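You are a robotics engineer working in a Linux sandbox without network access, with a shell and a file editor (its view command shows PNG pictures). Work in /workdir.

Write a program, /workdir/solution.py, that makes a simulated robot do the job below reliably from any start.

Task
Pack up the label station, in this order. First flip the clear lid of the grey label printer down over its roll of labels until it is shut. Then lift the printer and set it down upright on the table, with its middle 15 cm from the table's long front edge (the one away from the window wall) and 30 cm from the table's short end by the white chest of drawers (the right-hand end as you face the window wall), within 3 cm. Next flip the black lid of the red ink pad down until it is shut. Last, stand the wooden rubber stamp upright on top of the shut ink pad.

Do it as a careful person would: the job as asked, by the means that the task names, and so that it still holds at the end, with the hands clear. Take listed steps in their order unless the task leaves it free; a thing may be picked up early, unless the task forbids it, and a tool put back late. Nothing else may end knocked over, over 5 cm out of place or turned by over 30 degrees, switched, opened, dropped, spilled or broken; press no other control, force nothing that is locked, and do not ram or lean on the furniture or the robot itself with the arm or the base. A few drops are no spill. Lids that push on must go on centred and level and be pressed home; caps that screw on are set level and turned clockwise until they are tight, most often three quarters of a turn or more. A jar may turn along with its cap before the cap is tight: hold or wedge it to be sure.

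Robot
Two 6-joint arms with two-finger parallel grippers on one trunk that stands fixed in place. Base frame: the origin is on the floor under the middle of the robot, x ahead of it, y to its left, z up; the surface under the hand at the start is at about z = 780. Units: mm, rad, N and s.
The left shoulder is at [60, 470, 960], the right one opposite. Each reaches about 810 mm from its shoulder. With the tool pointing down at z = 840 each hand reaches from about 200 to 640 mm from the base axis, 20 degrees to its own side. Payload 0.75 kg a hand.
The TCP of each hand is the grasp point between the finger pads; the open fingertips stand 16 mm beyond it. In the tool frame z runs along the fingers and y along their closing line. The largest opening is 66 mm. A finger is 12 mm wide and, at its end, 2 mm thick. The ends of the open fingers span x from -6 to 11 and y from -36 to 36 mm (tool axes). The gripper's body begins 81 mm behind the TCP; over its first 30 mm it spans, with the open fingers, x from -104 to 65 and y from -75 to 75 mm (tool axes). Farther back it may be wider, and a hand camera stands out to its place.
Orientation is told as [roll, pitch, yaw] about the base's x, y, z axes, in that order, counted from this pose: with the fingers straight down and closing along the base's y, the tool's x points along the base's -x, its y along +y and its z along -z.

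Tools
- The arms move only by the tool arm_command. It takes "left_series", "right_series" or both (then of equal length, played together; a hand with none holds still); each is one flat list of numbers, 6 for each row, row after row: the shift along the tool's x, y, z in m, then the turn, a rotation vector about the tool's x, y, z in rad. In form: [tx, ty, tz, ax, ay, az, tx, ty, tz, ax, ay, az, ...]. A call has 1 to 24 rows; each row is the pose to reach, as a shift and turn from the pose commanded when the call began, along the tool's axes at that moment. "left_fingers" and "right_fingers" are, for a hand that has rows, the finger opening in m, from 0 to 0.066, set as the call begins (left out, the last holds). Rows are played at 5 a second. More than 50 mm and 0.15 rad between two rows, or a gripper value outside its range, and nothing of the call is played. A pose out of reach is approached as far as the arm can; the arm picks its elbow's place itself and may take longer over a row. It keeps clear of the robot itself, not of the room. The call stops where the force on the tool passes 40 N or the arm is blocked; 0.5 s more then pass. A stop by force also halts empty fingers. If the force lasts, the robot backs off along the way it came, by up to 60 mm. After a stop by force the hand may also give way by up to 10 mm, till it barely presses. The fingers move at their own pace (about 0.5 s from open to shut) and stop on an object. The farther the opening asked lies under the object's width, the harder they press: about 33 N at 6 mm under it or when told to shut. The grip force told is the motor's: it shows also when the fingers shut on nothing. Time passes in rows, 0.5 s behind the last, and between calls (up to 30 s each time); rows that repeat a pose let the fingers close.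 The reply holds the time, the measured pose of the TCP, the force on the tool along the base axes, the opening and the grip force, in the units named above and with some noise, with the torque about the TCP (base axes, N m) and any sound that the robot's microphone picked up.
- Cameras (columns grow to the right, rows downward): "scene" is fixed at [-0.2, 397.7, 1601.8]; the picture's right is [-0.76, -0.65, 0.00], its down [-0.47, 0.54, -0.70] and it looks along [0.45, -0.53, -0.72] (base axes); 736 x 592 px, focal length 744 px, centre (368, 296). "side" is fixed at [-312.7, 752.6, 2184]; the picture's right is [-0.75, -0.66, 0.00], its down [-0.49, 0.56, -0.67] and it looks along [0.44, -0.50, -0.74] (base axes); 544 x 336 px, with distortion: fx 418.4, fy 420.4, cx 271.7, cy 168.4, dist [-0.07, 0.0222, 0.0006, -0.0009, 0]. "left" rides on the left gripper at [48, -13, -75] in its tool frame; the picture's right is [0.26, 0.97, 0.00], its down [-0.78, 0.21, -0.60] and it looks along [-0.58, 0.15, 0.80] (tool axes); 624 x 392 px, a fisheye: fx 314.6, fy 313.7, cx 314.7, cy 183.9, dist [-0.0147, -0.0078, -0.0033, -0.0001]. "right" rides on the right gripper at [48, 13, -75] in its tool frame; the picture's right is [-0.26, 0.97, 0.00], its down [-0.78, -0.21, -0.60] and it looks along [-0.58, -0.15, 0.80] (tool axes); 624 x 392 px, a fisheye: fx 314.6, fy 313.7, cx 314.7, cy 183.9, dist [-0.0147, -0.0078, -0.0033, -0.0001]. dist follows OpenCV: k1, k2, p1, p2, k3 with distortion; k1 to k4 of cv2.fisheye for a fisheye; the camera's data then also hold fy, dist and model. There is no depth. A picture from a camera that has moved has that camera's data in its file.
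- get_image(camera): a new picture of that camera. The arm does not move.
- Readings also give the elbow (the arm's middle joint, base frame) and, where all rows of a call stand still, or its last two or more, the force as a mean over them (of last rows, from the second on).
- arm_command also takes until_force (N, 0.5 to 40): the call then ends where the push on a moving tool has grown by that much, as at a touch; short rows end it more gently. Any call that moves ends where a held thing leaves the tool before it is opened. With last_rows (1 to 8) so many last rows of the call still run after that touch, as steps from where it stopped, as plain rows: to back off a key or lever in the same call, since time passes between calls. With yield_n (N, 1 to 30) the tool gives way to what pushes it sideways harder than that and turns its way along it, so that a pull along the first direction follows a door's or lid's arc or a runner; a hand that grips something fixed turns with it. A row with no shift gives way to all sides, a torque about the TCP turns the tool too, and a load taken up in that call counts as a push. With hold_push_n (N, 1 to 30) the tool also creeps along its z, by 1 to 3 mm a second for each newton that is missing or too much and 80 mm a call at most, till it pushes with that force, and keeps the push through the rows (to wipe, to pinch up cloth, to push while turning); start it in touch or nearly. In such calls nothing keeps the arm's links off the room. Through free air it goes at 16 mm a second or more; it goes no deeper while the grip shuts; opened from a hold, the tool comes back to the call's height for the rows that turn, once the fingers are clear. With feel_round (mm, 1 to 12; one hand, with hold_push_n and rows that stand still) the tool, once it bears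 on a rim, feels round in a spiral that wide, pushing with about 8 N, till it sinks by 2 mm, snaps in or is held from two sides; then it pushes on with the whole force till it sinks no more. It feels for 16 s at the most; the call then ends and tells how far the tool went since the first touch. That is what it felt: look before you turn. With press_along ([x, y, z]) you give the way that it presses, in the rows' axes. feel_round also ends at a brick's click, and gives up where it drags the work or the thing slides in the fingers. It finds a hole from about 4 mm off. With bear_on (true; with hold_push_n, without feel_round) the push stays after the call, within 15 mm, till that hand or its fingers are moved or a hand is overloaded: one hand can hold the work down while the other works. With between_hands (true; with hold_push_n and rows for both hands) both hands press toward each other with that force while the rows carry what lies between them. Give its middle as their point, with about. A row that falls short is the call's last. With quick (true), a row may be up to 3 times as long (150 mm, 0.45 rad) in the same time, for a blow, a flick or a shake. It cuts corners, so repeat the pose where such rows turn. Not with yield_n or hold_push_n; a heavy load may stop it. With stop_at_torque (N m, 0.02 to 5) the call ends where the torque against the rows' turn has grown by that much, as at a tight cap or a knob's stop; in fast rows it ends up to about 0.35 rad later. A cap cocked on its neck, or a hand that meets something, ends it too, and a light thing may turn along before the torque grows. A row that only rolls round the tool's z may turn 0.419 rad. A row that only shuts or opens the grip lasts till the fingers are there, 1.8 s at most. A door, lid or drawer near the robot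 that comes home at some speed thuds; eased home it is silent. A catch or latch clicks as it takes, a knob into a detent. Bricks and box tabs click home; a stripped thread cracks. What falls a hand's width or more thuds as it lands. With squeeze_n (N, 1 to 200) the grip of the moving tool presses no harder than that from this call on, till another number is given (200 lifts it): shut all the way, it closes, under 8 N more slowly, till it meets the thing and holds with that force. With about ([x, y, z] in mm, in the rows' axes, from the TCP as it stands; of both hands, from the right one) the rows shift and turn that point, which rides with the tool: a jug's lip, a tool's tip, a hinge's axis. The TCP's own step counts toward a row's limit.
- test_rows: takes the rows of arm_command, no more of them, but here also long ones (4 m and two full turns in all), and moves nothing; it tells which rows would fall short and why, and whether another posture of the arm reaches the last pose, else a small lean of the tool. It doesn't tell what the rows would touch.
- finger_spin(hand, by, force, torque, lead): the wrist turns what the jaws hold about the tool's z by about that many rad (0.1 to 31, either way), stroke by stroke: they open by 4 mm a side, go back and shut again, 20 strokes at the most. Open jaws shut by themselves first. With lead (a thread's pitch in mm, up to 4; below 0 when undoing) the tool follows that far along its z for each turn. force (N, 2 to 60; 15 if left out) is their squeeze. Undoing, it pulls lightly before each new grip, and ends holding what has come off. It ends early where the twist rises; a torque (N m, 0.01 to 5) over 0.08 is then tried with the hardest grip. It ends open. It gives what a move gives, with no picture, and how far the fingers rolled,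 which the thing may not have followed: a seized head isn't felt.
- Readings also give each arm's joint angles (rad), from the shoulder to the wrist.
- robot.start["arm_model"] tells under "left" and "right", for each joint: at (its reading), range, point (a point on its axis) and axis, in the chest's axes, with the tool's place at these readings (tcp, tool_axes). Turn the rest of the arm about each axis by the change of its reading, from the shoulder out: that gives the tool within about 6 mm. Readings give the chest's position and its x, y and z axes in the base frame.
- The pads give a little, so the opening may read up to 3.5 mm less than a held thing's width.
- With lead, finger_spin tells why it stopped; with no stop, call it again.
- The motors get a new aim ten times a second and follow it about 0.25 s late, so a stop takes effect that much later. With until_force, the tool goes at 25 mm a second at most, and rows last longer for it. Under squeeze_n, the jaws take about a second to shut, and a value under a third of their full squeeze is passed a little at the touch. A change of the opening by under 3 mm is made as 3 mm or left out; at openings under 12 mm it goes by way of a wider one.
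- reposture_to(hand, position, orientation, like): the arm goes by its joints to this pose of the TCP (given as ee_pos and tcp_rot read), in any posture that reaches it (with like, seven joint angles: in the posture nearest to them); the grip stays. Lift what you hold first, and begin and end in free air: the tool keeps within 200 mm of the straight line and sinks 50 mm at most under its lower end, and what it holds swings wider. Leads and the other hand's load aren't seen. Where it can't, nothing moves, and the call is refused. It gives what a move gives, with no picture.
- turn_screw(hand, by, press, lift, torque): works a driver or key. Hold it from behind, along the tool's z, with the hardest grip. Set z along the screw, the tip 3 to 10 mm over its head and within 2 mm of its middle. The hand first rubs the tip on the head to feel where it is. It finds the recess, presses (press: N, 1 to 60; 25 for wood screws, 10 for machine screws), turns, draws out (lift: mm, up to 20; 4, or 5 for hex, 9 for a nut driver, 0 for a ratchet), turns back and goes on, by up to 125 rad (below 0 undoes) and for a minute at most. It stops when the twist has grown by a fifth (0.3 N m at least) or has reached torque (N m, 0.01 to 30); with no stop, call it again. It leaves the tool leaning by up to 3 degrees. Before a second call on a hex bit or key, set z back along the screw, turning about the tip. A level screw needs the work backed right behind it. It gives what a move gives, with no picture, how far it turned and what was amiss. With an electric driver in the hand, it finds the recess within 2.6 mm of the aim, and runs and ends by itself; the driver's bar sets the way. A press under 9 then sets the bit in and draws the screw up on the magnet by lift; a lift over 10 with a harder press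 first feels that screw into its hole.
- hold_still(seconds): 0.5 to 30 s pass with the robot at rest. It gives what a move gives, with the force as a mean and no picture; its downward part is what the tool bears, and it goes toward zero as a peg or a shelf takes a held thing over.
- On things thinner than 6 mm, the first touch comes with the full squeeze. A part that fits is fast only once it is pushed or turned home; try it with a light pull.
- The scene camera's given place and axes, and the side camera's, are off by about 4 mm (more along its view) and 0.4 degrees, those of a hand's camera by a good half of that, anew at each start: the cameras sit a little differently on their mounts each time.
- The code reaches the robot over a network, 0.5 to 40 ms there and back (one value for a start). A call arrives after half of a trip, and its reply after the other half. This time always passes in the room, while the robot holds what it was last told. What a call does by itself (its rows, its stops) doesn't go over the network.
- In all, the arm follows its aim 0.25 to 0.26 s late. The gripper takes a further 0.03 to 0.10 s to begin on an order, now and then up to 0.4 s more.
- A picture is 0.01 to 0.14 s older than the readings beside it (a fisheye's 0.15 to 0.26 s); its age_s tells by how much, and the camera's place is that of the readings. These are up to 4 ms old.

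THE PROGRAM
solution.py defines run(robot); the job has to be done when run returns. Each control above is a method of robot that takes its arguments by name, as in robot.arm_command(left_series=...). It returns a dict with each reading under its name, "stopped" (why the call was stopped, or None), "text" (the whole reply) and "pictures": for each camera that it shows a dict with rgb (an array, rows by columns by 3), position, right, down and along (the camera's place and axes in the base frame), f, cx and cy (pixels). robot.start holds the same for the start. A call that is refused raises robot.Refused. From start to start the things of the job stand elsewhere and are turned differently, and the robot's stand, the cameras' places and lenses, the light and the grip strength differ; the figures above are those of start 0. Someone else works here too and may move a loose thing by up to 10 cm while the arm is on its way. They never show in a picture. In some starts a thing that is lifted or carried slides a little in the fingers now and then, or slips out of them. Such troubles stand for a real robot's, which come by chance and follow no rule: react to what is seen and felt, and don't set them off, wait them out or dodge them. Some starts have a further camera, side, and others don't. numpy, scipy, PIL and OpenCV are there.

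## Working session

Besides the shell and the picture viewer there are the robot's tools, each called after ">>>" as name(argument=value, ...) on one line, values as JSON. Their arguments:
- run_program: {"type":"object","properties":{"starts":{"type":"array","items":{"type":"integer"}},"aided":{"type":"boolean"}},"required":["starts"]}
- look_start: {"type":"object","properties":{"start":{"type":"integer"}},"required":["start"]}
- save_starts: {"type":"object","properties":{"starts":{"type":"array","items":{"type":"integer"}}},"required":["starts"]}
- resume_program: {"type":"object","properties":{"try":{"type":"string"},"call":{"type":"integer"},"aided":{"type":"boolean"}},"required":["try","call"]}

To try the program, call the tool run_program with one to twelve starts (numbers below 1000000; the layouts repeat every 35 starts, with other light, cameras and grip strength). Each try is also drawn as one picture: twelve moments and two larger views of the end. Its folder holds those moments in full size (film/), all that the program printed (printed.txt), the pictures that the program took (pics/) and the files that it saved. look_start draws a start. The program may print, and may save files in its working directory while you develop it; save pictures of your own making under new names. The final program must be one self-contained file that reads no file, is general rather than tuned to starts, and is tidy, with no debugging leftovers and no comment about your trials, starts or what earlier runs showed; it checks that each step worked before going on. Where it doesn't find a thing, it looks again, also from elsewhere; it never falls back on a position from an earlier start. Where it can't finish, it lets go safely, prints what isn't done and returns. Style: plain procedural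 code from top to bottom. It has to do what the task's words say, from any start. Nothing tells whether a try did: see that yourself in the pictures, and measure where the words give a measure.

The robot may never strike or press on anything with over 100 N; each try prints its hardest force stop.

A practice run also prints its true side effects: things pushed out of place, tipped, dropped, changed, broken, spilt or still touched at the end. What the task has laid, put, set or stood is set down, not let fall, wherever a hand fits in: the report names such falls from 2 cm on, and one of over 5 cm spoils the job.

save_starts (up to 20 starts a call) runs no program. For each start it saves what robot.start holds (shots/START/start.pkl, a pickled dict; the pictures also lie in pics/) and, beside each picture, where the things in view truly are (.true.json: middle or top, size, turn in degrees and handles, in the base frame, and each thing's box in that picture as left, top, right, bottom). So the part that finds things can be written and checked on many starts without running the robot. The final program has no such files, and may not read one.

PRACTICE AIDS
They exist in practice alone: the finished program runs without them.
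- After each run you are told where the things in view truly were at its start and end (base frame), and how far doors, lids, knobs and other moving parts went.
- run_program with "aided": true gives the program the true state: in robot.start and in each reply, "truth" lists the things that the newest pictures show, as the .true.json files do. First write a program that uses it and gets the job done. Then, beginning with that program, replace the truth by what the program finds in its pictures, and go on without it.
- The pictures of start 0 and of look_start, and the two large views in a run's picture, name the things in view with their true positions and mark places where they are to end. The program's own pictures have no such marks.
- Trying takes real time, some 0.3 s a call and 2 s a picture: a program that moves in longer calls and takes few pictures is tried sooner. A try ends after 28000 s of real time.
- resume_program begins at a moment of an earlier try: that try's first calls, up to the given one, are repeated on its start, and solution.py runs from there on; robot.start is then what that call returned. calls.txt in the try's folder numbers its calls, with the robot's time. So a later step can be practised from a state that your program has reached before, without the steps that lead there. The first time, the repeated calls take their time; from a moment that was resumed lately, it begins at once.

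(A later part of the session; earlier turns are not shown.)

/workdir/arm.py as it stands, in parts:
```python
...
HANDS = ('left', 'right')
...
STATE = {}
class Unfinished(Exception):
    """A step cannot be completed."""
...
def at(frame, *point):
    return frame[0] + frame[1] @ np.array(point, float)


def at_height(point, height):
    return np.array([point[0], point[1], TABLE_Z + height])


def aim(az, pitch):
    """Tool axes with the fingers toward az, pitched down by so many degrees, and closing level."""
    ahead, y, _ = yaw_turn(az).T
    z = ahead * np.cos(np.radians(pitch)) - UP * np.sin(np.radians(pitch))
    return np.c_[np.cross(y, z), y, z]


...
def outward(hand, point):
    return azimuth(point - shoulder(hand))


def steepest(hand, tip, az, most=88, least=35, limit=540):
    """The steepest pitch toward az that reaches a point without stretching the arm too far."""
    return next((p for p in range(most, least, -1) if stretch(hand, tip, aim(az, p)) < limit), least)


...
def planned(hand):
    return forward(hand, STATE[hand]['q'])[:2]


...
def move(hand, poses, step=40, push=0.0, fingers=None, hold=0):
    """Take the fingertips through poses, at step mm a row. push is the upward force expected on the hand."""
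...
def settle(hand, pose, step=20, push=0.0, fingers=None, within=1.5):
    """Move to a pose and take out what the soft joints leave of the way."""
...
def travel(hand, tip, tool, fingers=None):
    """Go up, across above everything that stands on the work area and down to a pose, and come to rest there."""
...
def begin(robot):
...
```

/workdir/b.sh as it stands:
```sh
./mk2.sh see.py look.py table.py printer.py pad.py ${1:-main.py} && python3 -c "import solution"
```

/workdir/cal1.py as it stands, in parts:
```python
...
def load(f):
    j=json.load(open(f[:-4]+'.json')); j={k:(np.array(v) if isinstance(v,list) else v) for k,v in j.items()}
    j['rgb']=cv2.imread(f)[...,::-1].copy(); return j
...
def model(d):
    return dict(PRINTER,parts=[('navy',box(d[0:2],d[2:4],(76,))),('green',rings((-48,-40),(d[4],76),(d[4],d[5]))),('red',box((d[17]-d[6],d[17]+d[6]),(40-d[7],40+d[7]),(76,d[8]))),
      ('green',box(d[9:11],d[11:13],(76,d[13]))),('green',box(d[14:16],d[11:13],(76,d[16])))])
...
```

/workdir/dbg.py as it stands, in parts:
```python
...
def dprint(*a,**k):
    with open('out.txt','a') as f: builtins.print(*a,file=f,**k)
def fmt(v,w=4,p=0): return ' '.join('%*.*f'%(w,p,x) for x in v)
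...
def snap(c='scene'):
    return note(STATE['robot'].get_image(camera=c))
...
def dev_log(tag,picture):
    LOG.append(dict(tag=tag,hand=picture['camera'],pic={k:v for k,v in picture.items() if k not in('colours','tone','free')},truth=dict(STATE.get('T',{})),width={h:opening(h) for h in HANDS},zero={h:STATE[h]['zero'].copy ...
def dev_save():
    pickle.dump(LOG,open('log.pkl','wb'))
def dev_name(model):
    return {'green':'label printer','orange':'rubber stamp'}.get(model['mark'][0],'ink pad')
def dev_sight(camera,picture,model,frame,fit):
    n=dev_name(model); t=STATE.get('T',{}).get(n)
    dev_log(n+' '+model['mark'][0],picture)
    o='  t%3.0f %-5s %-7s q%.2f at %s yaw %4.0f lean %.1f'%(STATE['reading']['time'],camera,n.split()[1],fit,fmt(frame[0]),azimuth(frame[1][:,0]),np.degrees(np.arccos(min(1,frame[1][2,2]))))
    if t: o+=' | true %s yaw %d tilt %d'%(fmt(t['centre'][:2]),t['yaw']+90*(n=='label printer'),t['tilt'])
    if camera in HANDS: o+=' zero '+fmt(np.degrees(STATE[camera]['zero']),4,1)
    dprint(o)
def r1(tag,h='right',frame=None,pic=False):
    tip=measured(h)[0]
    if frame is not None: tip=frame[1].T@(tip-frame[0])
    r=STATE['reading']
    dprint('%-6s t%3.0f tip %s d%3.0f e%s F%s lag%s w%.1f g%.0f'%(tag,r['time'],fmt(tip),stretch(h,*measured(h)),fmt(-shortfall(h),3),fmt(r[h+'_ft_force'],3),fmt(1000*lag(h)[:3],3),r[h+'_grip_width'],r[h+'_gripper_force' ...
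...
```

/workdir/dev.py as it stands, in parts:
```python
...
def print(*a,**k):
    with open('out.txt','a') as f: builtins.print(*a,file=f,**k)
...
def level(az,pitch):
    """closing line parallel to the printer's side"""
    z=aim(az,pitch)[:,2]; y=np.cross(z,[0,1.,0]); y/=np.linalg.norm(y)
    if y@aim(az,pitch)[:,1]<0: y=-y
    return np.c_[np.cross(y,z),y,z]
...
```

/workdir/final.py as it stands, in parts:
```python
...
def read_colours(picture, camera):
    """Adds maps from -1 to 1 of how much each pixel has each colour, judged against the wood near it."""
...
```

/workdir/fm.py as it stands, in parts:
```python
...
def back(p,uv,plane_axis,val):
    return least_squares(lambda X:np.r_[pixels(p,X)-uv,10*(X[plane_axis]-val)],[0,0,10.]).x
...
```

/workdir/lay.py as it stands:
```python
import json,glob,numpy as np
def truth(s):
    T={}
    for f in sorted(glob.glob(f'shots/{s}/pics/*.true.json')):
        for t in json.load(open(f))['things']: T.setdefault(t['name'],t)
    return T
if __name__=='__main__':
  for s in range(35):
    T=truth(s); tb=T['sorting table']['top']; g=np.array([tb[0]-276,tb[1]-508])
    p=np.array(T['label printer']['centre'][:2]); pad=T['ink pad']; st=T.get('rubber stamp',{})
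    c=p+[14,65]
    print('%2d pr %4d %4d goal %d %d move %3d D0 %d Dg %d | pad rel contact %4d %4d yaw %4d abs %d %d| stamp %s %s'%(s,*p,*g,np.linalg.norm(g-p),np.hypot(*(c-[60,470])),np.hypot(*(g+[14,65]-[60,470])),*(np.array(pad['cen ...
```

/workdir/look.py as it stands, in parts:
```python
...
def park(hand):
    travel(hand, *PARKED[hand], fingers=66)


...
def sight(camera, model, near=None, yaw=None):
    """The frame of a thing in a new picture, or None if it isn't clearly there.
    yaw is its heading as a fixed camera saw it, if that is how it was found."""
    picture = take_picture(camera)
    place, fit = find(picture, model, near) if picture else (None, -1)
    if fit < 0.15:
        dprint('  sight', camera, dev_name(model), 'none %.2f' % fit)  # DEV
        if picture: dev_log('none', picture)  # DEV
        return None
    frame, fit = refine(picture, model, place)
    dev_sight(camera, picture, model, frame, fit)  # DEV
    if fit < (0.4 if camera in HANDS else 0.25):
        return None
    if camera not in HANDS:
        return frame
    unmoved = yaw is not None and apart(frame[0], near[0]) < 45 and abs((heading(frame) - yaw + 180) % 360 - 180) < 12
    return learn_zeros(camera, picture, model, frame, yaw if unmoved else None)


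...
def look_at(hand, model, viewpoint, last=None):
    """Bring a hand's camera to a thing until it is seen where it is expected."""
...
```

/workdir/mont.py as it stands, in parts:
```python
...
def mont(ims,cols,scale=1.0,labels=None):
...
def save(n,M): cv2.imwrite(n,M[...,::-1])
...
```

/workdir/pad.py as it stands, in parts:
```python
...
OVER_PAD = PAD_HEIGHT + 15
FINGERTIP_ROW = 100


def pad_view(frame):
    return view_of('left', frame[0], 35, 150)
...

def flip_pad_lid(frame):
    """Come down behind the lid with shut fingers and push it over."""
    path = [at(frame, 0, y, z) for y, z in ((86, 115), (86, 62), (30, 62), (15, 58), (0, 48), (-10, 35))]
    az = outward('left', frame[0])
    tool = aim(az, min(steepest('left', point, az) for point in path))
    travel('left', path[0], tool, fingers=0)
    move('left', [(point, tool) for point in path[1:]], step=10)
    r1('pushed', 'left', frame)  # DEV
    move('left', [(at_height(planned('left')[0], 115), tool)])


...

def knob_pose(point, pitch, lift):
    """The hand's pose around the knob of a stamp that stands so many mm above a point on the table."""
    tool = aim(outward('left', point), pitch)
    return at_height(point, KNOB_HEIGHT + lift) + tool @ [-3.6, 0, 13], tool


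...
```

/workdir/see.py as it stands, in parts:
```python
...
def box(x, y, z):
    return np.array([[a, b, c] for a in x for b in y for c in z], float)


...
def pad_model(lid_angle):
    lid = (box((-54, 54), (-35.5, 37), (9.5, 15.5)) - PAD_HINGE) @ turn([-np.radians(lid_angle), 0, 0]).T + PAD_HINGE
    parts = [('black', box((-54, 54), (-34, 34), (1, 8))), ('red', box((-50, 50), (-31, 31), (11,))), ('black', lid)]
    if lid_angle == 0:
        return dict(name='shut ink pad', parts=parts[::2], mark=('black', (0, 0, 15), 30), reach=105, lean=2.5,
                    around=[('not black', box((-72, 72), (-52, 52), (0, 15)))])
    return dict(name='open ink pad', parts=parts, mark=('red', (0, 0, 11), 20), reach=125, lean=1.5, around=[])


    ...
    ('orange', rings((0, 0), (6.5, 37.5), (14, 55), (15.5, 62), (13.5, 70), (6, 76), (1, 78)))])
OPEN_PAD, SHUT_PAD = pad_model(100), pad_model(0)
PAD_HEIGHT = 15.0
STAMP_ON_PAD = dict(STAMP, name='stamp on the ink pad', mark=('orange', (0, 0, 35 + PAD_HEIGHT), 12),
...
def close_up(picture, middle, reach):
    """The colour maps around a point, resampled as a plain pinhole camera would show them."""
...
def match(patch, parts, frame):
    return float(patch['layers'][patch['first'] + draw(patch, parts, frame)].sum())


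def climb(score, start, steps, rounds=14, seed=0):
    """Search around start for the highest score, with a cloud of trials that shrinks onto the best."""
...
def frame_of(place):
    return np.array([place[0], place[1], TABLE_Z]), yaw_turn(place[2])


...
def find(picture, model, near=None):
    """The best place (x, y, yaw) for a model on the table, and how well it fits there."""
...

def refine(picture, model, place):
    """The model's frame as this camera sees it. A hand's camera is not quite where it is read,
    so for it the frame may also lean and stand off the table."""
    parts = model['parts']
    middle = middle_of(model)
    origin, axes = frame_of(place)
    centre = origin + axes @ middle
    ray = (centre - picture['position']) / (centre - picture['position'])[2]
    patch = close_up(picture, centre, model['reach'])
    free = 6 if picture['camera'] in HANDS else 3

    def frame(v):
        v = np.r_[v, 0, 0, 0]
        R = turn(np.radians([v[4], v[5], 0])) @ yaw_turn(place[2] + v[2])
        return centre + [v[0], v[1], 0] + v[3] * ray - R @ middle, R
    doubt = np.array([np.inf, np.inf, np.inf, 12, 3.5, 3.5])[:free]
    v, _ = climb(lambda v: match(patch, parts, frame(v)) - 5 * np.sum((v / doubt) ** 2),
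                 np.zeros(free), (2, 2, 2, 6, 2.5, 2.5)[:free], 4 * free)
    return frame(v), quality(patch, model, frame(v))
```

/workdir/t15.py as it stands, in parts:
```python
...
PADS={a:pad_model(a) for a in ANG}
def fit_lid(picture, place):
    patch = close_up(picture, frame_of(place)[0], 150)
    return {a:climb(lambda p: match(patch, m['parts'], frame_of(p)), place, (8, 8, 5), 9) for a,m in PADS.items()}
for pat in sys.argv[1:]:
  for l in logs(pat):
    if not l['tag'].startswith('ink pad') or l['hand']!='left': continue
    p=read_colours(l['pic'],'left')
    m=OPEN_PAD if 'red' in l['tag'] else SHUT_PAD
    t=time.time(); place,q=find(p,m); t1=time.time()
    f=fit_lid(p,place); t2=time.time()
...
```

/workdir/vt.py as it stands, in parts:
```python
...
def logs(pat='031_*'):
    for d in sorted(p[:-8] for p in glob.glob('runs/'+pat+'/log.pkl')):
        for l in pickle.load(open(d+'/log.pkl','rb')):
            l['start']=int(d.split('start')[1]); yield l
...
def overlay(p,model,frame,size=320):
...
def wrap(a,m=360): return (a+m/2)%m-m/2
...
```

```bash
cd /workdir; python3 - <<'EOF'
import re
s=open('see.py').read()
s=s.replace("""        return dict(name='shut ink pad', parts=parts[::2], mark=('black', (0, 0, 15), 30), reach=105, lean=2.5,
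                    around=[('not black', box((-72, 72), (-52, 52), (0, 15)))])
    return dict(name='open ink pad', parts=parts, mark=('red', (0, 0, 11), 20), reach=125, lean=1.5, around=[])
""","""        return dict(name='ink pad', lid=0, parts=parts[::2], mark=('black', (0, 0, 15), 30), reach=105, lean=2.5,
                    around=[('not black', box((-72, 72), (-52, 52), (0, 15)))])
    return dict(name='ink pad', lid=lid_angle, parts=parts, mark=('red', (0, 0, 11), 20), reach=125, lean=1.5, around=[])
""")
s=s.replace("""OPEN_PAD, SHUT_PAD = pad_model(100), pad_model(0)
""","""PADS = {angle: pad_model(angle) for angle in (0, 45, 70, 100, 125, 150, 178)}
OPEN_PAD, SHUT_PAD = PADS[100], PADS[0]
ANY_PAD = dict(OPEN_PAD, otherwise=SHUT_PAD)
""")
s=s.replace("""def refine(picture, model, place):""","""def fit_lid(picture, place):
    \"\"\"The model of the pad whose lid angle fits best, and its place.\"\"\"
    patch = close_up(picture, frame_of(place)[0], 150)
    fits = [(pad, *climb(lambda p: match(patch, pad['parts'], frame_of(p)), place + [0, 0, flip], (8, 8, 5), 9))
            for pad in PADS.values() for flip in ((0, 180) if pad['lid'] else (0,))]
    return max(fits, key=lambda fit: fit[2])[:2]


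def refine(picture, model, place):""")
s+='''

def locate(picture, model, near):
    """The frame of a thing in a picture and the model that fits it; None for the frame if it isn't clearly there."""
    by_hand = picture['camera'] in HANDS
    place, fit = find(picture, model, near)
    if fit > 0.15:
        form, place = fit_lid(picture, place) if by_hand and 'lid' in model else (model, place)
        frame, fit = refine(picture, form, place)
        dev_sight(picture['camera'], picture, form, frame, fit)  # DEV
        if fit > (0.4 if by_hand else 0.25) and frame[1][2, 2] > np.cos(np.radians(13)):
            return frame, form
    else: dprint('  sight', picture['camera'], dev_name(model), 'none %.2f' % fit); dev_log('none', picture)  # DEV
    return locate(picture, model['otherwise'], near) if 'otherwise' in model else (None, model)
'''
open('see.py','w').write(s)
s=open('look.py').read()
a=s.index("    place, fit = find(picture, model, near) if picture"); b=s.index("    unmoved = yaw is not None")
s=s[:a]+"""    frame, model = locate(picture, model, near) if picture else (None, model)
    if frame is None or camera not in HANDS:
        return frame
    STATE['last seen'] = model
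"""+s[b:]
open('look.py','w').write(s)
s=open('pad.py').read()
a=s.index("def flip_pad_lid"); b=s.index("def knob_pose")
s=s[:a]+'''def lid_stroke(angle):
    """The fingertips' way (y, z) against the back of the lid. It never sinks, as that would drag a leaning lid
    farther open: a lid that leans far back is first raised by its edge, one that stands is pushed over level."""
    if angle <= 100:
        return [(105, 36), (-20, 36)]
    arc = [(41 - 70 * np.cos(a), max(2, 72 * np.sin(a) - 4)) for a in np.radians(np.linspace(angle, 85, 8))]
    return [(140, arc[0][1])] + arc


def push_pad_lid(frame, angle):
    path = [at(frame, 0, y, z) for y, z in lid_stroke(angle)]
    az = outward('left', frame[0])
    tool = aim(az, min(steepest('left', point, az) for point in path + [at_height(path[0], 115)]))
    travel('left', at_height(path[0], 115), tool, fingers=0)
    if not settle('left', (path[0], tool), within=3):
        r1('down', 'left', frame)  # DEV
        move('left', [(point, tool) for point in path[1:]], step=10)
    r1('pushed', 'left', frame)  # DEV
    move('left', [(at_height(planned('left')[0], 115), tool)])


def shut_pad_lid():
    frame = look_at('left', OPEN_PAD, pad_view)
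    for _ in range(5):
        push_pad_lid(frame, STATE['last seen']['lid'])
        frame = look_at('left', ANY_PAD, pad_view, frame)
        if STATE['last seen'] is SHUT_PAD:
            return frame
    raise Unfinished("the ink pad's lid does not shut")


'''+s[b:]
open('pad.py','w').write(s)
s=open('dbg.py').read()
s=s.replace("    if t: o+=' | true","    if 'lid' in model: o+=' lid %d'%model['lid']\n    if 'lid' in model and 'ink pad lid' in STATE.get('T',{}): o+='/%d'%STATE['T']['ink pad lid']['now']\n    if t: o+=' | true")
open('dbg.py','w').write(s)
EOF
cat > m_p.py <<'EOF'
def run(robot):
    robot.start.setdefault('pictures',{})
    if 'scene' not in robot.start['pictures']: robot.start['pictures'].update(scene=0)
    begin(robot)
    try:
        if robot.start.get('time',0)<1:
            park('left'); park('right')
        shut_pad_lid()
    except Unfinished as e: dprint('UNFINISHED',e)
    dev_save()
EOF
./b.sh m_p.py
```

```text
(no output)
```

>>> resume_program(try="047_start3530", call=39, aided=true)

```text
start 3530: the program ran to its end; ended at 85 s after 12 calls; force stops 0; side effects: none; picture: runs/054_start3530/film.png
truly, at the start (base frame, mm): printer lid middle [533.0, -219.0, 890.0], turned to 105.0 degrees (shut 0.0, open 105.0); label printer middle [385.0, -219.0, 820.0], turned -90.0 degrees; sorting table top [656.0, 258.0, 780.0], turned -90.0 degrees; ink pad lid middle [333.0, 202.0, 822.0], turned to 100.3 degrees (shut 0.0, open 178.0); rubber stamp middle [303.0, 350.0, 819.0], turned -145.0 degrees; ink pad middle [375.0, 179.0, 787.0], turned 62.0 degrees; printer power switch middle [336.0, -179.0, 859.0], turned to -12.0 degrees (shut -12.0, open 12.0); mailing bag middle [615.0, 241.0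, 793.0], turned -164.0 degrees; label roll middle [429.0, -219.0, 828.0], turned 0.0 degrees
truly, at the end (base frame, mm): printer lid middle [427.0, -253.0, 868.0], turned to -0.0 degrees (shut 0.0, open 105.0); label printer middle [372.0, -253.0, 820.0], turned -90.0 degrees; sorting table top [656.0, 258.0, 780.0], turned -90.0 degrees; ink pad lid middle [384.0, 232.0, 794.0], turned to -0.0 degrees (shut 0.0, open 178.0); rubber stamp middle [303.0, 350.0, 819.0], turned -145.0 degrees; ink pad middle [385.0, 232.0, 787.0], turned 70.0 degrees; printer lid latch middle [359.0, -298.0, 864.0], slid to -0.0 (shut 0.0, open 6.0); print key middle [324.0, -293.0, 858.0], slid to -0.0 (shut 0.0, open 3.0); printer power switch middle [323.0, -213.0, 859.0], turned to -12.0 degrees (shut -12.0, open 12.0); mailing bag middle [615.0, 241.0, 793.0], turned -164.0 degrees; label roll middle [433.0, -253.0, 828.0], turned 180.0 degrees; mailing bag middle [647.0, 475.0, 795.0], turned -70.0 degrees; delivery card middle [580.0, -260.0, 780.0], turned -90.0 degrees
truly, parts that move: printer lid turns from 0 (shut) to 105 (open) degrees: 105 at the start, -0 to 105 on the way, -0 at the end; ink pad lid turns from 0 (shut) to 178 (open) degrees: 100.3 at the start, -0 to 102.5 on the way, -0 at the end; printer power switch turns from -12 (shut) to 12 (open) degrees: -12 at the start, -12 to -12 on the way, -12 at the end; printer lid latch slides from 0 (shut) to 6 (open) mm: -0 at the start, -0 to -0 on the way, -0 at the end; print key slides from 0 (shut) to 3 (open) mm: -0 at the start, -0 to -0 on the way, -0 at the end; parcel scale tare button slides from 0 (shut) to 2 (open) mm: -0 at the start, -0 to -0 on the way, -0 at the end
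```

>>> resume_program(try="047_start3530", call=46, aided=true)

```text
start 3530: the program ran to its end; ended at 157 s after 45 calls; force stops 0; side effects: ink pad was pushed out of place; picture: runs/055_start3530/film.png
truly, at the start (base frame, mm): printer lid middle [533.0, -219.0, 890.0], turned to 105.0 degrees (shut 0.0, open 105.0); label printer middle [385.0, -219.0, 820.0], turned -90.0 degrees; sorting table top [656.0, 258.0, 780.0], turned -90.0 degrees; ink pad lid middle [333.0, 202.0, 822.0], turned to 100.3 degrees (shut 0.0, open 178.0); rubber stamp middle [303.0, 350.0, 819.0], turned -145.0 degrees; ink pad middle [375.0, 179.0, 787.0], turned 62.0 degrees; printer power switch middle [336.0, -179.0, 859.0], turned to -12.0 degrees (shut -12.0, open 12.0); mailing bag middle [615.0, 241.0, 793.0], turned -164.0 degrees; label roll middle [429.0, -219.0, 828.0], turned 0.0 degrees
truly, at the end (base frame, mm): printer lid middle [427.0, -253.0, 868.0], turned to -0.0 degrees (shut 0.0, open 105.0); label printer middle [372.0, -253.0, 820.0], turned -90.0 degrees; sorting table top [656.0, 258.0, 780.0], turned -90.0 degrees; ink pad lid middle [385.0, 76.0, 784.0], turned to 178.0 degrees (shut 0.0, open 178.0); rubber stamp middle [303.0, 350.0, 819.0], turned -145.0 degrees; ink pad middle [407.0, 7.0, 787.0], turned 17.0 degrees; printer lid latch middle [359.0, -298.0, 864.0], slid to -0.0 (shut 0.0, open 6.0); print key middle [324.0, -293.0, 858.0], slid to -0.0 (shut 0.0, open 3.0); printer power switch middle [323.0, -213.0, 859.0], turned to -12.0 degrees (shut -12.0, open 12.0); parcel scale tare button middle [605.0, -101.0, 809.0], slid to -0.0 (shut 0.0, open 2.0); label roll middle [433.0, -253.0, 828.0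], turned 180.0 degrees; mailing bag middle [615.0, 241.0, 793.0], turned -164.0 degrees; parcel scale middle [720.0, -20.0, 794.0], turned -90.0 degrees; delivery card middle [580.0, -260.0, 780.0], turned -90.0 degrees
truly, parts that move: printer lid turns from 0 (shut) to 105 (open) degrees: 105 at the start, -0 to 105 on the way, -0 at the end; ink pad lid turns from 0 (shut) to 178 (open) degrees: 100.3 at the start, 100.3 to 178 on the way, 178 at the end; printer power switch turns from -12 (shut) to 12 (open) degrees: -12 at the start, -12 to -12 on the way, -12 at the end; printer lid latch slides from 0 (shut) to 6 (open) mm: -0 at the start, -0 to -0 on the way, -0 at the end; print key slides from 0 (shut) to 3 (open) mm: -0 at the start, -0 to -0 on the way, -0 at the end; parcel scale tare button slides from 0 (shut) to 2 (open) mm: -0 at the start, -0 to -0 on the way, -0 at the end
```

```bash
cd /workdir; grep -v mount runs/054_start3530/out.txt runs/055_start3530/out.txt -h | cut -c1-150
```

```text
  t 67 scene pad     q0.79 at  373  181  780 yaw   62 lean 0.0 lid 100/100 | true  375  179 yaw 62 tilt 0
  t 71 left  pad     q0.77 at  375  170  777 yaw   63 lean 2.7 lid 100/100 | true  375  179 yaw 62 tilt 0 zero  0.0  0.0  0.0  0.0  0.0  0.0
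down   t 76 tip    0  104   36 d329 e  1  -0  -0 F  1  -1   6 lag  2  -3  -8 w0.0 g25 
  >> ['heard: thud']
pushed t 80 tip   -1  -21   37 d446 e  0  -1   1 F-12  10   1 lag  3  -5   7 w0.0 g25 
  sight left ink pad none -1.00
  t 83 left  pad     q0.81 at  383  236  782 yaw   71 lean 2.4 lid 0/0 | true  385  232 yaw 70 tilt 0 zero  0.0 -0.2 -0.2 -1.6  1.2 -0.7
  sight left ink pad none -1.00
  t 85 left  pad     q0.95 at  385  235  781 yaw   71 lean 2.0 lid 0/0 | true  385  232 yaw 70 tilt 0 zero  0.0 -0.1 -0.1 -1.8  0.6 -0.6
  t 81 scene pad     q0.70 at  381   80  780 yaw   22 lean 0.0 lid 100/178 | true  391   60 yaw 20 tilt 0
  t 84 left  pad     q0.75 at  388   53  780 yaw   21 lean 2.2 lid 178/178 | true  391   60 yaw 20 tilt 0 zero  0.0  0.0  0.0  0.0  0.0  0.0
  t 86 left  pad     q0.61 at  397   63  781 yaw   21 lean 2.2 lid 178/178 | true  391   60 yaw 20 tilt 0 zero -0.3 -0.0 -0.0 -1.7 -0.0  1.2
down   t 93 tip    1  140    4 d395 e  1  -0   2 F -1   2   6 lag  2 -35   0 w0.0 g23 
pushed t 97 tip   -0   35   70 d499 e -0   0   3 F-12  15  -0 lag  5 -37  19 w0.0 g22 
  t 99 left  pad     q0.67 at  407   55  781 yaw   22 lean 0.6 lid 178/178 | true  394   49 yaw 20 tilt 0 zero -0.3  0.0  0.0 -2.7 -0.1  1.3
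  t101 left  pad     q0.58 at  407   54  782 yaw   21 lean 2.0 lid 178/178 | true  394   49 yaw 20 tilt 0 zero -0.3  0.1  0.1 -2.6 -0.4  1.3
down   t108 tip   -0  140    5 d404 e -0  -0   3 F  3  -1   6 lag  2 -41   6 w0.0 g25 
pushed t112 tip    0   36   71 d510 e  0   1   3 F-13  15  -1 lag  2 -38  20 w0.0 g24 
  t114 left  pad     q0.67 at  414   46  780 yaw   20 lean 0.4 lid 178/178 | true  398   38 yaw 19 tilt 0 zero -0.4  0.1  0.1 -3.2 -0.3  1.3
down   t121 tip    1  140    5 d416 e  1  -0   3 F  1   1   5 lag  3 -39   6 w0.0 g23 
pushed t125 tip    0   36   72 d521 e  0   1   4 F-14  17  -0 lag  2 -40  22 w0.0 g23 
  t127 left  pad     q0.68 at  416   36  780 yaw   20 lean 0.5 lid 178/178 | true  401   29 yaw 18 tilt 0 zero -0.4  0.1  0.1 -3.1 -0.3  1.3
down   t134 tip   -0  140    4 d424 e -0  -1   2 F -1   0   6 lag  4 -40   9 w0.0 g25 
pushed t138 tip    0   34   71 d531 e  1  -1   3 F-14  18  -0 lag  3 -35  15 w0.0 g25 
  t140 left  pad     q0.71 at  420   24  780 yaw   19 lean 0.5 lid 178/178 | true  404   17 yaw 18 tilt 0 zero -0.4  0.1  0.1 -3.1 -0.2  1.3
  t143 left  pad     q0.55 at  419   25  783 yaw   20 lean 1.4 lid 178/178 | true  404   17 yaw 18 tilt 0 zero -0.4  0.1  0.1 -3.2 -0.3  1.3
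down   t150 tip   -0  141    1 d434 e -1   1  -1 F -6   5   3 lag  6 -34   5 w0.0 g26 
pushed t154 tip    1   37   68 d539 e  1   3   1 F-15  18  -2 lag  5 -36  19 w0.0 g26 
  t157 left  pad     q0.62 at  425   14  780 yaw   19 lean 1.1 lid 178/178 | true  407    7 yaw 17 tilt 0 zero -0.4  0.2  0.1 -3.4 -0.5  1.2
UNFINISHED the ink pad's lid does not shut
```

```bash
cd /workdir; cat > t16.py <<'EOF'
exec(open('vt.py').read())
L=[l for l in logs('055_*') if l['hand']=='left']
ims=[]
for l in L[:4:2]:
    p=read_colours(l['pic'],'left')
    place,q=find(p,OPEN_PAD); m,place=fit_lid(p,place); f,q=refine(p,m,place)
    m=dict(m,reach=110)
    ims+= [overlay(p,dict(m,parts=[('not',q) for c,q in m['parts']]),f,480),overlay(p,m,f,480)]
save('v/a.png',mont(ims,2))
EOF
python3 t16.py; python3 -c "
import json
for t in json.load(open('/workdir/shots/0/pics/000_scene.true.json'))['things']:
    if 'pad' in t['name']: print(t)"
```

```text
{'name': 'ink pad lid', 'centre': [421.0, 45.0, 822.0], 'handles': [[423.0, 43.0, 863.0]], 'moves': 'turns', 'axis': [0.76, 0.65, 0.0], 'pivot': [413.0, 54.0, 788.0], 'now': 100.3, 'shut_open': [0.0, 178.0], 'box': [253, 403, 340, 451]}
{'name': 'ink pad', 'centre': [389.0, 82.0, 787.0], 'size': [110.0, 71.0, 13.0], 'yaw': -139.0, 'tilt': 0, 'foot_top_z': [780.0, 793.0], 'box': [249, 451, 340, 504]}
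```

View /workdir/v/a.png

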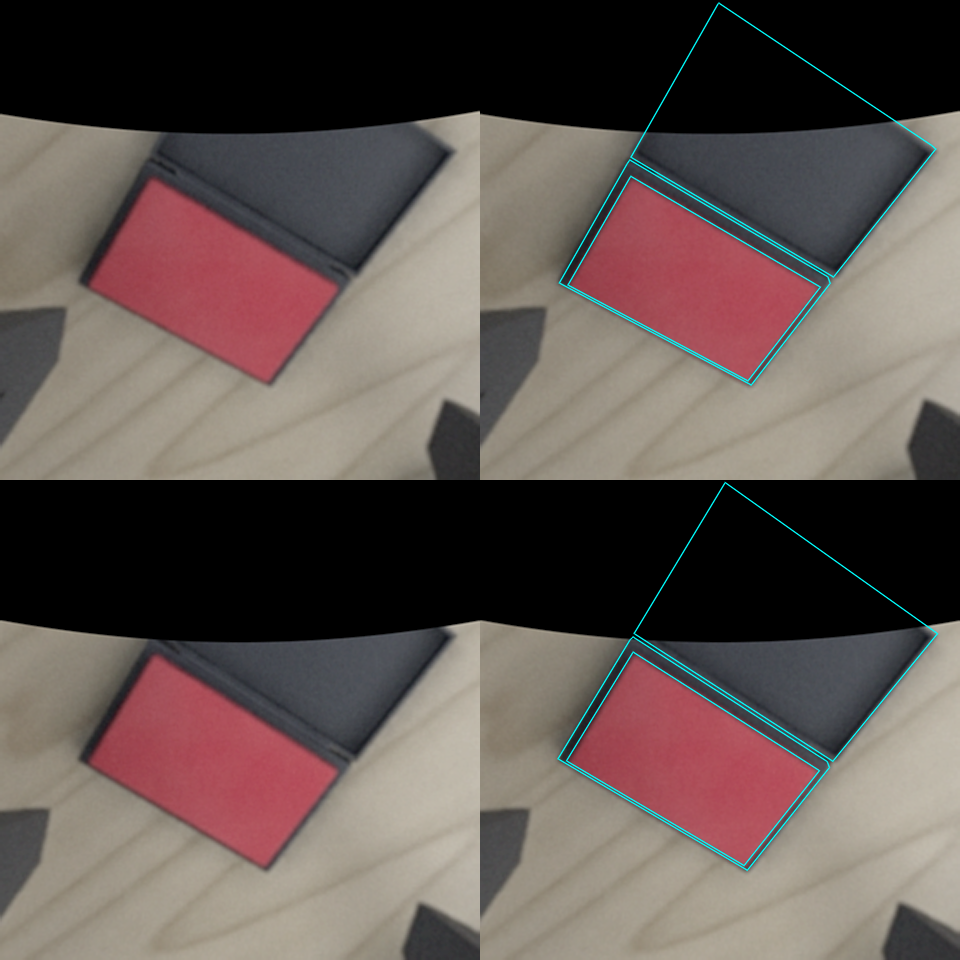

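```bash
cd /workdir; python3 - <<'EOF'
s=open('pad.py').read()
a=s.index("def lid_stroke"); b=s.index("    az = outward('left', frame[0])\n    tool = aim(az, min(")
s=s[:a]+'''def push_pad_lid(frame, angle):
    """Come down behind the lid with shut fingers and push it over, or raise it if it leans far back.
    Neither stroke sinks, as that would drag a leaning lid farther open."""
    path = [at(frame, 0, y, z) for y, z in (LEVEL_STROKE if angle <= 100 else RISING_STROKE)]
'''+s[b:]
s=s.replace("FINGERTIP_ROW = 100\n","""FINGERTIP_ROW = 100
LEVEL_STROKE = ((105, 36), (-20, 36))
RISING_STROKE = ((140, 27), (108, 27), (100, 40), (88, 53), (62, 66), (38, 68))
""")
open('pad.py','w').write(s)
EOF
cat > m_p.py <<'EOF'
def show(tag):
    T={t['name']:t for t in snap('scene').get('truth',[])+snap('left').get('truth',[])}
    p,l=T.get('ink pad'),T.get('ink pad lid')
    dprint(tag,'pad',p and (fmt(p['centre']),p['yaw'],p['tilt']),'lid',l and l['now'])
def run(robot):
    begin(robot)
    try:
        park('left'); park('right')
        frame = look_at('left', OPEN_PAD, pad_view)
        az = outward('left', frame[0])
        far=np.random.default_rng(int(frame[0][0])).uniform(62,80)
        path=[at(frame,0,y,z) for y,z in ((5,115),(5,50),(45,50),(far,50-0.5*(far-55)),(30,55),(30,115))]
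        tool = aim(az, min(steepest('left', point, az) for point in path))
        travel('left', path[0], tool, fingers=0)
        move('left', [(point, tool) for point in path[1:]], step=8)
        park('left'); show('opened')
        shut_pad_lid()
        show('end')
    except Unfinished as e: dprint('UNFINISHED',e)
    dev_save()
EOF
./b.sh m_p.py; python3 lay.py | awk '{print $1, $(NF-11),$(NF-10),$(NF-9),$(NF-8),$(NF-7),$(NF-6),$(NF-5),$(NF-4),$(NF-3),$(NF-2),$(NF-1),$NF}' | head -40
```

```text
0 contact 6 153 yaw -139 abs 389 82| stamp [492.0, 267.0] 118.0
1 contact -65 119 yaw 31 abs 383 117| stamp [522.0, 164.0] -88.0
2 contact -102 210 yaw -56 abs 323 187| stamp [272.0, 399.0] -124.0
3 contact -63 165 yaw -36 abs 353 162| stamp [427.0, 405.0] 173.0
4 contact -50 196 yaw 93 abs 414 41| stamp [519.0, 235.0] -108.0
5 contact -90 128 yaw 28 abs 276 185| stamp [286.0, 300.0] -102.0
6 contact 39 85 yaw 149 abs 497 79| stamp [524.0, 258.0] -112.0
7 contact 17 83 yaw 65 abs 381 13| stamp [346.0, 360.0] 102.0
8 contact -6 283 yaw -128 abs 438 209| stamp [318.0, 245.0] -43.0
9 contact -5 180 yaw 8 abs 483 61| stamp [466.0, 355.0] -162.0
10 contact -83 198 yaw -158 abs 384 167| stamp [339.0, 363.0] 53.0
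11 contact -35 81 yaw -148 abs 295 120| stamp [287.0, 280.0] 30.0
12 contact -30 252 yaw 63 abs 389 192| stamp [515.0, 308.0] -153.0
13 contact 76 126 yaw -150 abs 407 66| stamp [283.0, 319.0] -146.0
14 contact -10 172 yaw -120 abs 429 97| stamp [356.0, 304.0] 111.0
15 contact -45 201 yaw 22 abs 338 152| stamp [349.0, 375.0] 169.0
16 contact 28 109 yaw -121 abs 457 159| stamp [396.0, 294.0] 51.0
17 contact -54 145 yaw -38 abs 392 90| stamp [400.0, 367.0] 68.0
18 contact -93 207 yaw -89 abs 379 84| stamp [543.0, 353.0] -40.0
19 contact 1 175 yaw -100 abs 436 93| stamp [414.0, 391.0] -75.0
20 contact 33 250 yaw 101 abs 477 187| stamp [464.0, 333.0] 74.0
21 contact 6 99 yaw -7 abs 374 40| stamp [373.0, 358.0] -17.0
22 contact -55 178 yaw 37 abs 369 70| stamp [319.0, 234.0] -4.0
23 contact -6 166 yaw -67 abs 440 59| stamp [460.0, 239.0] 94.0
24 contact -42 143 yaw 118 abs 446 94| stamp [455.0, 241.0] -106.0
25 contact -79 96 yaw 166 abs 381 68| stamp [270.0, 193.0] 54.0
26 contact -74 154 yaw 175 abs 368 109| stamp [498.0, 246.0] -158.0
27 contact -15 260 yaw 13 abs 450 169| stamp [310.0, 235.0] 102.0
28 contact 106 150 yaw 98 abs 505 118| stamp [358.0, 429.0] -134.0
29 contact -19 166 yaw 164 abs 460 164| stamp [329.0, 327.0] -41.0
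30 contact -24 333 yaw 62 abs 375 179| stamp [303.0, 350.0] -145.0
31 contact 33 87 yaw 171 abs 358 106| stamp [332.0, 274.0] 99.0
32 contact 45 140 yaw 12 abs 442 118| stamp [386.0, 233.0] 163.0
33 contact -55 198 yaw 97 abs 361 132| stamp [352.0, 293.0] -98.0
34 contact -78 162 yaw -149 abs 363 124| stamp [317.0, 255.0] -93.0
```

```bash
cd /workdir; cat > t17.py <<'EOF'
exec(open('vt.py').read())
for s in range(35):
    T=tr0(s); pad=T['ink pad']; f=frame_of((*pad['centre'][:2],pad['yaw']))
    tb=T['sorting table']['top']; g=np.array([tb[0]-276,tb[1]-508,780])
    rel=lambda c:(f[1].T@(np.array(c)-f[0]))[:2]
    az=outward('left',f[0]); 
    others=[(n,rel(t['centre'])) for n,t in T.items() if 'centre' in t and n not in('ink pad','ink pad lid') and 'printer' not in n and 'roll' not in n and 'print' not in n and np.linalg.norm(rel(t['centre'])-[0,100])<190 and n!='rubber stamp']
    st=rel(T['rubber stamp']['centre'])
    print('%2d stamp %s d(105) %3.0f d(86) %3.0f | push-az %4.0f pitch %d|'%(s,fmt(st),np.linalg.norm(st-[0,105]),np.linalg.norm(st-[0,86]),wrap(pad['yaw']-90-az,180),min(steepest('left',at(f,0,y,z),az) for y,z in((105,115),(-20,36)))),[(n,fmt(r)) for n,r in others])
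m=STATE['model']['left']; print(np.array(m['range']))
EOF
python3 t17.py
```

```text
 0 stamp -199  -72 d(105) 266 d(86) 254 | push-az    1 pitch 65| []
 1 stamp  143  -31 d(105) 198 d(86) 185 | push-az  -11 pitch 88| []
 2 stamp -204   76 d(105) 206 d(86) 205 | push-az   81 pitch 88| []
 3 stamp  -83  240 d(105) 159 d(86) 175 | push-az  -80 pitch 88| []
 4 stamp  188 -115 d(105) 290 d(86) 275 | push-az   53 pitch 81| []
 5 stamp   63   97 d(105)  63 d(86)  64 | push-az   -9 pitch 88| []
 6 stamp   69 -167 d(105) 281 d(86) 263 | push-az  -79 pitch 64| []
 7 stamp  300  178 d(105) 309 d(86) 314 | push-az   30 pitch 79| []
 8 stamp   46 -117 d(105) 226 d(86) 208 | push-az   -3 pitch 78| []
 9 stamp   24  294 d(105) 190 d(86) 209 | push-az  -38 pitch 71| []
10 stamp  -32 -199 d(105) 305 d(86) 286 | push-az  -25 pitch 84| []
11 stamp  -78 -140 d(105) 257 d(86) 239 | push-az   -2 pitch 87| []
12 stamp  161  -60 d(105) 230 d(86) 217 | push-az   13 pitch 88| []
13 stamp  -19 -281 d(105) 387 d(86) 368 | push-az  -11 pitch 59| [('parcel scale tare button', ' -88  244')]
14 stamp -143 -167 d(105) 307 d(86) 290 | push-az   15 pitch 61| [('mailing bag', '-174  114')]
15 stamp   94  203 d(105) 135 d(86) 150 | push-az  -19 pitch 88| []
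16 stamp  -84 -122 d(105) 242 d(86) 224 | push-az    7 pitch 66| []
17 stamp -164  223 d(105) 202 d(86) 214 | push-az  -79 pitch 88| []
18 stamp -266  169 d(105) 274 d(86) 279 | push-az   51 pitch 75| []
19 stamp -290  -73 d(105) 340 d(86) 331 | push-az   35 pitch 63| []
20 stamp  146  -15 d(105) 189 d(86) 177 | push-az   45 pitch 88| []
21 stamp  -40  316 d(105) 214 d(86) 233 | push-az  -43 pitch 86| []
22 stamp   59  161 d(105)  81 d(86)  95 | push-az   -1 pitch 88| []
23 stamp -158   89 d(105) 159 d(86) 158 | push-az   70 pitch 67| [('mailing bag', ' -34  259')]
24 stamp  126  -77 d(105) 221 d(86) 206 | push-az   72 pitch 87| []
25 stamp  138  -94 d(105) 242 d(86) 227 | push-az  -53 pitch 72| []
26 stamp -118 -148 d(105) 279 d(86) 262 | push-az  -45 pitch 80| []
27 stamp -122   96 d(105) 122 d(86) 122 | push-az  -39 pitch 88| []
28 stamp  328  102 d(105) 328 d(86) 329 | push-az   46 pitch 77| []
29 stamp  171 -121 d(105) 283 d(86) 268 | push-az  -69 pitch 81| []
30 stamp  117  144 d(105) 123 d(86) 131 | push-az   15 pitch 88| []
31 stamp   52 -162 d(105) 272 d(86) 253 | push-az  -48 pitch 82| []
32 stamp  -31  124 d(105)  36 d(86)  49 | push-az  -35 pitch 88| []
33 stamp  161  -11 d(105) 198 d(86) 188 | push-az   55 pitch 88| []
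34 stamp  -28 -136 d(105) 243 d(86) 224 | push-az  -10 pitch 78| []
[[-3.1  3.1]
 [-1.8  1.2]
 [ 0.   0. ]
 [ 0.   3.1]
 [-3.1  3.1]
 [-1.8  2.2]
 [-3.1  3.1]]
```

```bash
cd /workdir; python3 - <<'EOF'
s=open('pad.py').read()
s=s.replace("""LEVEL_STROKE = ((105, 36), (-20, 36))
RISING_STROKE = ((140, 27), (108, 27), (100, 40), (88, 53), (62, 66), (38, 68))
""","""LEVEL_STROKES = ((86, 62), (0, 62), (66, 36), (-20, 36))
RISING_STROKE = ((125, 27), (108, 27), (100, 40), (88, 53), (62, 66), (38, 68))
""")
a=s.index("def push_pad_lid"); b=s.index("def shut_pad_lid")
s=s[:a]+'''def push_pad_lid(frame, angle):
    """Come down behind the lid with shut fingers and push it over, high up and then low down, or raise it if it
    leans far back. The fingers never sink as they push, which would drag a leaning lid farther open."""
    strokes = LEVEL_STROKES if angle <= 100 else RISING_STROKE
    path = [at(frame, 0, y, z) for y, z in ((strokes[0][0], 115), *strokes)]
    az = outward('left', frame[0])
    tool = aim(az, min(steepest('left', point, az) for point in path))
    travel('left', path[0], tool, fingers=0)
    move('left', [(point, tool) for point in path[1:]], step=10)
    r1('pushed', 'left', frame)  # DEV
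    move('left', [(at_height(planned('left')[0], 115), tool)])


'''+s[b:]
open('pad.py','w').write(s)
EOF
./b.sh m_p.py
```

```text
(no output)
```

>>> run_program(starts=[0,2,12,24], aided=true)

```text
start 0: the program ran to its end; ended at 124 s after 46 calls; force stops 0; side effects: none; picture: runs/056_start0/film.png
truly, at the start (base frame, mm): printer lid middle [517.0, -136.0, 890.0], turned to 105.0 degrees (shut 0.0, open 105.0); label printer middle [369.0, -136.0, 820.0], turned -90.0 degrees; sorting table top [706.0, 258.0, 780.0], turned -90.0 degrees; ink pad lid middle [421.0, 45.0, 822.0], turned to 100.3 degrees (shut 0.0, open 178.0); rubber stamp middle [492.0, 267.0, 819.0], turned 118.0 degrees; ink pad middle [389.0, 82.0, 787.0], turned -139.0 degrees; print key middle [321.0, -176.0, 858.0], slid to -0.0 (shut 0.0, open 3.0); printer lid latch middle [356.0, -181.0, 864.0], slid to -0.0 (shut 0.0, open 6.0); printer power switch middle [320.0, -96.0, 859.0], turned to -12.0 degrees (shut -12.0, open 12.0); label roll middle [413.0, -136.0, 828.0], turned 0.0 degrees; parcel scale tare button middle [655.0, -101.0, 809.0], slid to -0.0 (shut 0.0, open 2.0); delivery card middle [630.0, -260.0, 780.0], turned -90.0 degrees; mailing bag middle [665.0, 241.0, 793.0], turned -164.0 degrees
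truly, at the end (base frame, mm): printer lid middle [517.0, -136.0, 890.0], turned to 105.0 degrees (shut 0.0, open 105.0); label printer middle [369.0, -136.0, 820.0], turned -90.0 degrees; sorting table top [706.0, 258.0, 780.0], turned -90.0 degrees; ink pad lid middle [436.0, 27.0, 784.0], turned to 178.0 degrees (shut 0.0, open 178.0); rubber stamp middle [492.0, 267.0, 819.0], turned 118.0 degrees; ink pad middle [389.0, 82.0, 787.0], turned -139.0 degrees; printer power switch middle [320.0, -96.0, 859.0], turned to -12.0 degrees (shut -12.0, open 12.0); label roll middle [413.0, -136.0, 828.0], turned 0.0 degrees; print key middle [321.0, -176.0, 858.0], slid to -0.0 (shut 0.0, open 3.0); printer lid latch middle [356.0, -181.0, 864.0], slid to -0.0 (shut 0.0, open 6.0); mailing bag middle [665.0, 241.0, 793.0], turned -164.0 degrees; parcel scale tare button middle [655.0, -101.0, 809.0], slid to -0.0 (shut 0.0, open 2.0)
truly, parts that move: printer lid turns from 0 (shut) to 105 (open) degrees: 105 at the start, 105 to 105 on the way, 105 at the end; ink pad lid turns from 0 (shut) to 178 (open) degrees: 100.3 at the start, 100.3 to 178 on the way, 178 at the end; print key slides from 0 (shut) to 3 (open) mm: -0 at the start, -0 to -0 on the way, -0 at the end; printer lid latch slides from 0 (shut) to 6 (open) mm: -0 at the start, -0 to -0 on the way, -0 at the end; printer power switch turns from -12 (shut) to 12 (open) degrees: -12 at the start, -12 to -12 on the way, -12 at the end; parcel scale tare button slides from 0 (shut) to 2 (open) mm: -0 at the start, -0 to -0 on the way, -0 at the end

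start 2: the program ran to its end; ended at 82 s after 39 calls; force stops 0; side effects: none; picture: runs/056_start2/film.png
truly, at the start (base frame, mm): printer lid middle [559.0, -88.0, 890.0], turned to 105.0 degrees (shut 0.0, open 105.0); label printer middle [411.0, -88.0, 820.0], turned -90.0 degrees; sorting table top [656.0, 308.0, 780.0], turned -90.0 degrees; ink pad lid middle [363.0, 214.0, 822.0], turned to 100.3 degrees (shut 0.0, open 178.0); rubber stamp middle [272.0, 399.0, 819.0], turned -124.0 degrees; ink pad middle [323.0, 187.0, 787.0], turned -56.0 degrees; printer power switch middle [362.0, -48.0, 859.0], turned to -12.0 degrees (shut -12.0, open 12.0)
truly, at the end (base frame, mm): printer lid middle [559.0, -88.0, 890.0], turned to 105.0 degrees (shut 0.0, open 105.0); label printer middle [411.0, -88.0, 820.0], turned -90.0 degrees; sorting table top [656.0, 308.0, 780.0], turned -90.0 degrees; ink pad lid middle [383.0, 227.0, 784.0], turned to 178.0 degrees (shut 0.0, open 178.0); rubber stamp middle [272.0, 399.0, 819.0], turned -124.0 degrees; ink pad middle [323.0, 187.0, 787.0], turned -56.0 degrees; printer power switch middle [362.0, -48.0, 859.0], turned to -12.0 degrees (shut -12.0, open 12.0); print key middle [363.0, -128.0, 858.0], slid to -0.0 (shut 0.0, open 3.0); label roll middle [455.0, -88.0, 828.0], turned 0.0 degrees; mailing bag middle [615.0, 291.0, 793.0], turned -164.0 degrees; printer lid latch middle [398.0, -133.0, 864.0], slid to -0.0 (shut 0.0, open 6.0); parcel scale tare button middle [605.0, -51.0, 809.0], slid to -0.0 (shut 0.0, open 2.0); delivery card middle [580.0, -210.0, 780.0], turned -90.0 degrees
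truly, parts that move: printer lid turns from 0 (shut) to 105 (open) degrees: 105 at the start, 105 to 105 on the way, 105 at the end; ink pad lid turns from 0 (shut) to 178 (open) degrees: 100.3 at the start, 100.3 to 178 on the way, 178 at the end; printer power switch turns from -12 (shut) to 12 (open) degrees: -12 at the start, -12 to -12 on the way, -12 at the end; printer lid latch slides from 0 (shut) to 6 (open) mm: -0 at the start, -0 to -0 on the way, -0 at the end; print key slides from 0 (shut) to 3 (open) mm: -0 at the start, -0 to -0 on the way, -0 at the end; parcel scale tare button slides from 0 (shut) to 2 (open) mm: -0 at the start, -0 to -0 on the way, -0 at the end

start 12: the program ran to its end; ended at 90 s after 50 calls; force stops 0; side effects: none; picture: runs/056_start12/film.png
truly, at the start (base frame, mm): printer lid middle [553.0, -125.0, 890.0], turned to 105.0 degrees (shut 0.0, open 105.0); label printer middle [405.0, -125.0, 820.0], turned -90.0 degrees; sorting table top [706.0, 257.0, 780.0], turned -90.0 degrees; ink pad lid middle [345.0, 214.0, 822.0], turned to 100.3 degrees (shut 0.0, open 178.0); rubber stamp middle [515.0, 308.0, 819.0], turned -153.0 degrees; ink pad middle [389.0, 192.0, 787.0], turned 63.0 degrees; printer power switch middle [356.0, -85.0, 859.0], turned to -12.0 degrees (shut -12.0, open 12.0); print key middle [357.0, -165.0, 858.0], slid to -0.0 (shut 0.0, open 3.0); printer lid latch middle [392.0, -170.0, 864.0], slid to -0.0 (shut 0.0, open 6.0); label roll middle [449.0, -125.0, 828.0], turned 0.0 degrees; mailing bag middle [665.0, 241.0, 793.0], turned -164.0 degrees
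truly, at the end (base frame, mm): printer lid middle [553.0, -125.0, 890.0], turned to 105.0 degrees (shut 0.0, open 105.0); label printer middle [405.0, -125.0, 820.0], turned -90.0 degrees; sorting table top [706.0, 257.0, 780.0], turned -90.0 degrees; ink pad lid middle [324.0, 225.0, 784.0], turned to 178.0 degrees (shut 0.0, open 178.0); rubber stamp middle [515.0, 308.0, 819.0], turned -153.0 degrees; ink pad middle [389.0, 192.0, 787.0], turned 63.0 degrees; printer power switch middle [356.0, -85.0, 859.0], turned to -12.0 degrees (shut -12.0, open 12.0); mailing bag middle [665.0, 241.0, 793.0], turned -164.0 degrees; printer lid latch middle [392.0, -170.0, 864.0], slid to -0.0 (shut 0.0, open 6.0); print key middle [357.0, -165.0, 858.0], slid to -0.0 (shut 0.0, open 3.0); label roll middle [449.0, -125.0, 828.0], turned 0.0 degrees; parcel scale tare button middle [655.0, -101.0, 809.0], slid to -0.0 (shut 0.0, open 2.0)
truly, parts that move: printer lid turns from 0 (shut) to 105 (open) degrees: 105 at the start, 105 to 105 on the way, 105 at the end; ink pad lid turns from 0 (shut) to 178 (open) degrees: 100.3 at the start, 100.3 to 178 on the way, 178 at the end; printer power switch turns from -12 (shut) to 12 (open) degrees: -12 at the start, -12 to -12 on the way, -12 at the end; print key slides from 0 (shut) to 3 (open) mm: -0 at the start, -0 to -0 on the way, -0 at the end; printer lid latch slides from 0 (shut) to 6 (open) mm: -0 at the start, -0 to -0 on the way, -0 at the end; parcel scale tare button slides from 0 (shut) to 2 (open) mm: -0 at the start, -0 to -0 on the way, -0 at the end

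start 24: the program ran to its end; ended at 108 s after 48 calls; force stops 0; side effects: none; picture: runs/056_start24/film.png
truly, at the start (base frame, mm): printer lid middle [622.0, -114.0, 890.0], turned to 105.0 degrees (shut 0.0, open 105.0); label printer middle [474.0, -114.0, 820.0], turned -90.0 degrees; sorting table top [706.0, 308.0, 780.0], turned -90.0 degrees; ink pad lid middle [404.0, 71.0, 822.0], turned to 100.3 degrees (shut 0.0, open 178.0); rubber stamp middle [455.0, 241.0, 819.0], turned -106.0 degrees; ink pad middle [446.0, 94.0, 787.0], turned 118.0 degrees; printer power switch middle [425.0, -74.0, 859.0], turned to -12.0 degrees (shut -12.0, open 12.0); print key middle [426.0, -154.0, 858.0], slid to -0.0 (shut 0.0, open 3.0); printer lid latch middle [461.0, -159.0, 864.0], slid to -0.0 (shut 0.0, open 6.0); label roll middle [518.0, -114.0, 828.0], turned 0.0 degrees
truly, at the end (base frame, mm): printer lid middle [622.0, -114.0, 890.0], turned to 105.0 degrees (shut 0.0, open 105.0); label printer middle [474.0, -114.0, 820.0], turned -90.0 degrees; sorting table top [706.0, 308.0, 780.0], turned -90.0 degrees; ink pad lid middle [383.0, 60.0, 784.0], turned to 178.0 degrees (shut 0.0, open 178.0); rubber stamp middle [455.0, 241.0, 819.0], turned -106.0 degrees; ink pad middle [446.0, 94.0, 787.0], turned 118.0 degrees; printer power switch middle [425.0, -74.0, 859.0], turned to -12.0 degrees (shut -12.0, open 12.0); label roll middle [518.0, -114.0, 828.0], turned 0.0 degrees; print key middle [426.0, -154.0, 858.0], slid to -0.0 (shut 0.0, open 3.0); printer lid latch middle [461.0, -159.0, 864.0], slid to -0.0 (shut 0.0, open 6.0); parcel scale tare button middle [655.0, -51.0, 809.0], slid to -0.0 (shut 0.0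, open 2.0); mailing bag middle [665.0, 291.0, 793.0], turned -164.0 degrees; parcel scale middle [770.0, 30.0, 794.0], turned -90.0 degrees; delivery card middle [630.0, -210.0, 780.0], turned -90.0 degrees
truly, parts that move: printer lid turns from 0 (shut) to 105 (open) degrees: 105 at the start, 105 to 105 on the way, 105 at the end; ink pad lid turns from 0 (shut) to 178 (open) degrees: 100.3 at the start, 100.3 to 178 on the way, 178 at the end; printer power switch turns from -12 (shut) to 12 (open) degrees: -12 at the start, -12 to -12 on the way, -12 at the end; print key slides from 0 (shut) to 3 (open) mm: -0 at the start, -0 to -0 on the way, -0 at the end; printer lid latch slides from 0 (shut) to 6 (open) mm: -0 at the start, -0 to -0 on the way, -0 at the end; parcel scale tare button slides from 0 (shut) to 2 (open) mm: -0 at the start, -0 to -0 on the way, -0 at the end
```

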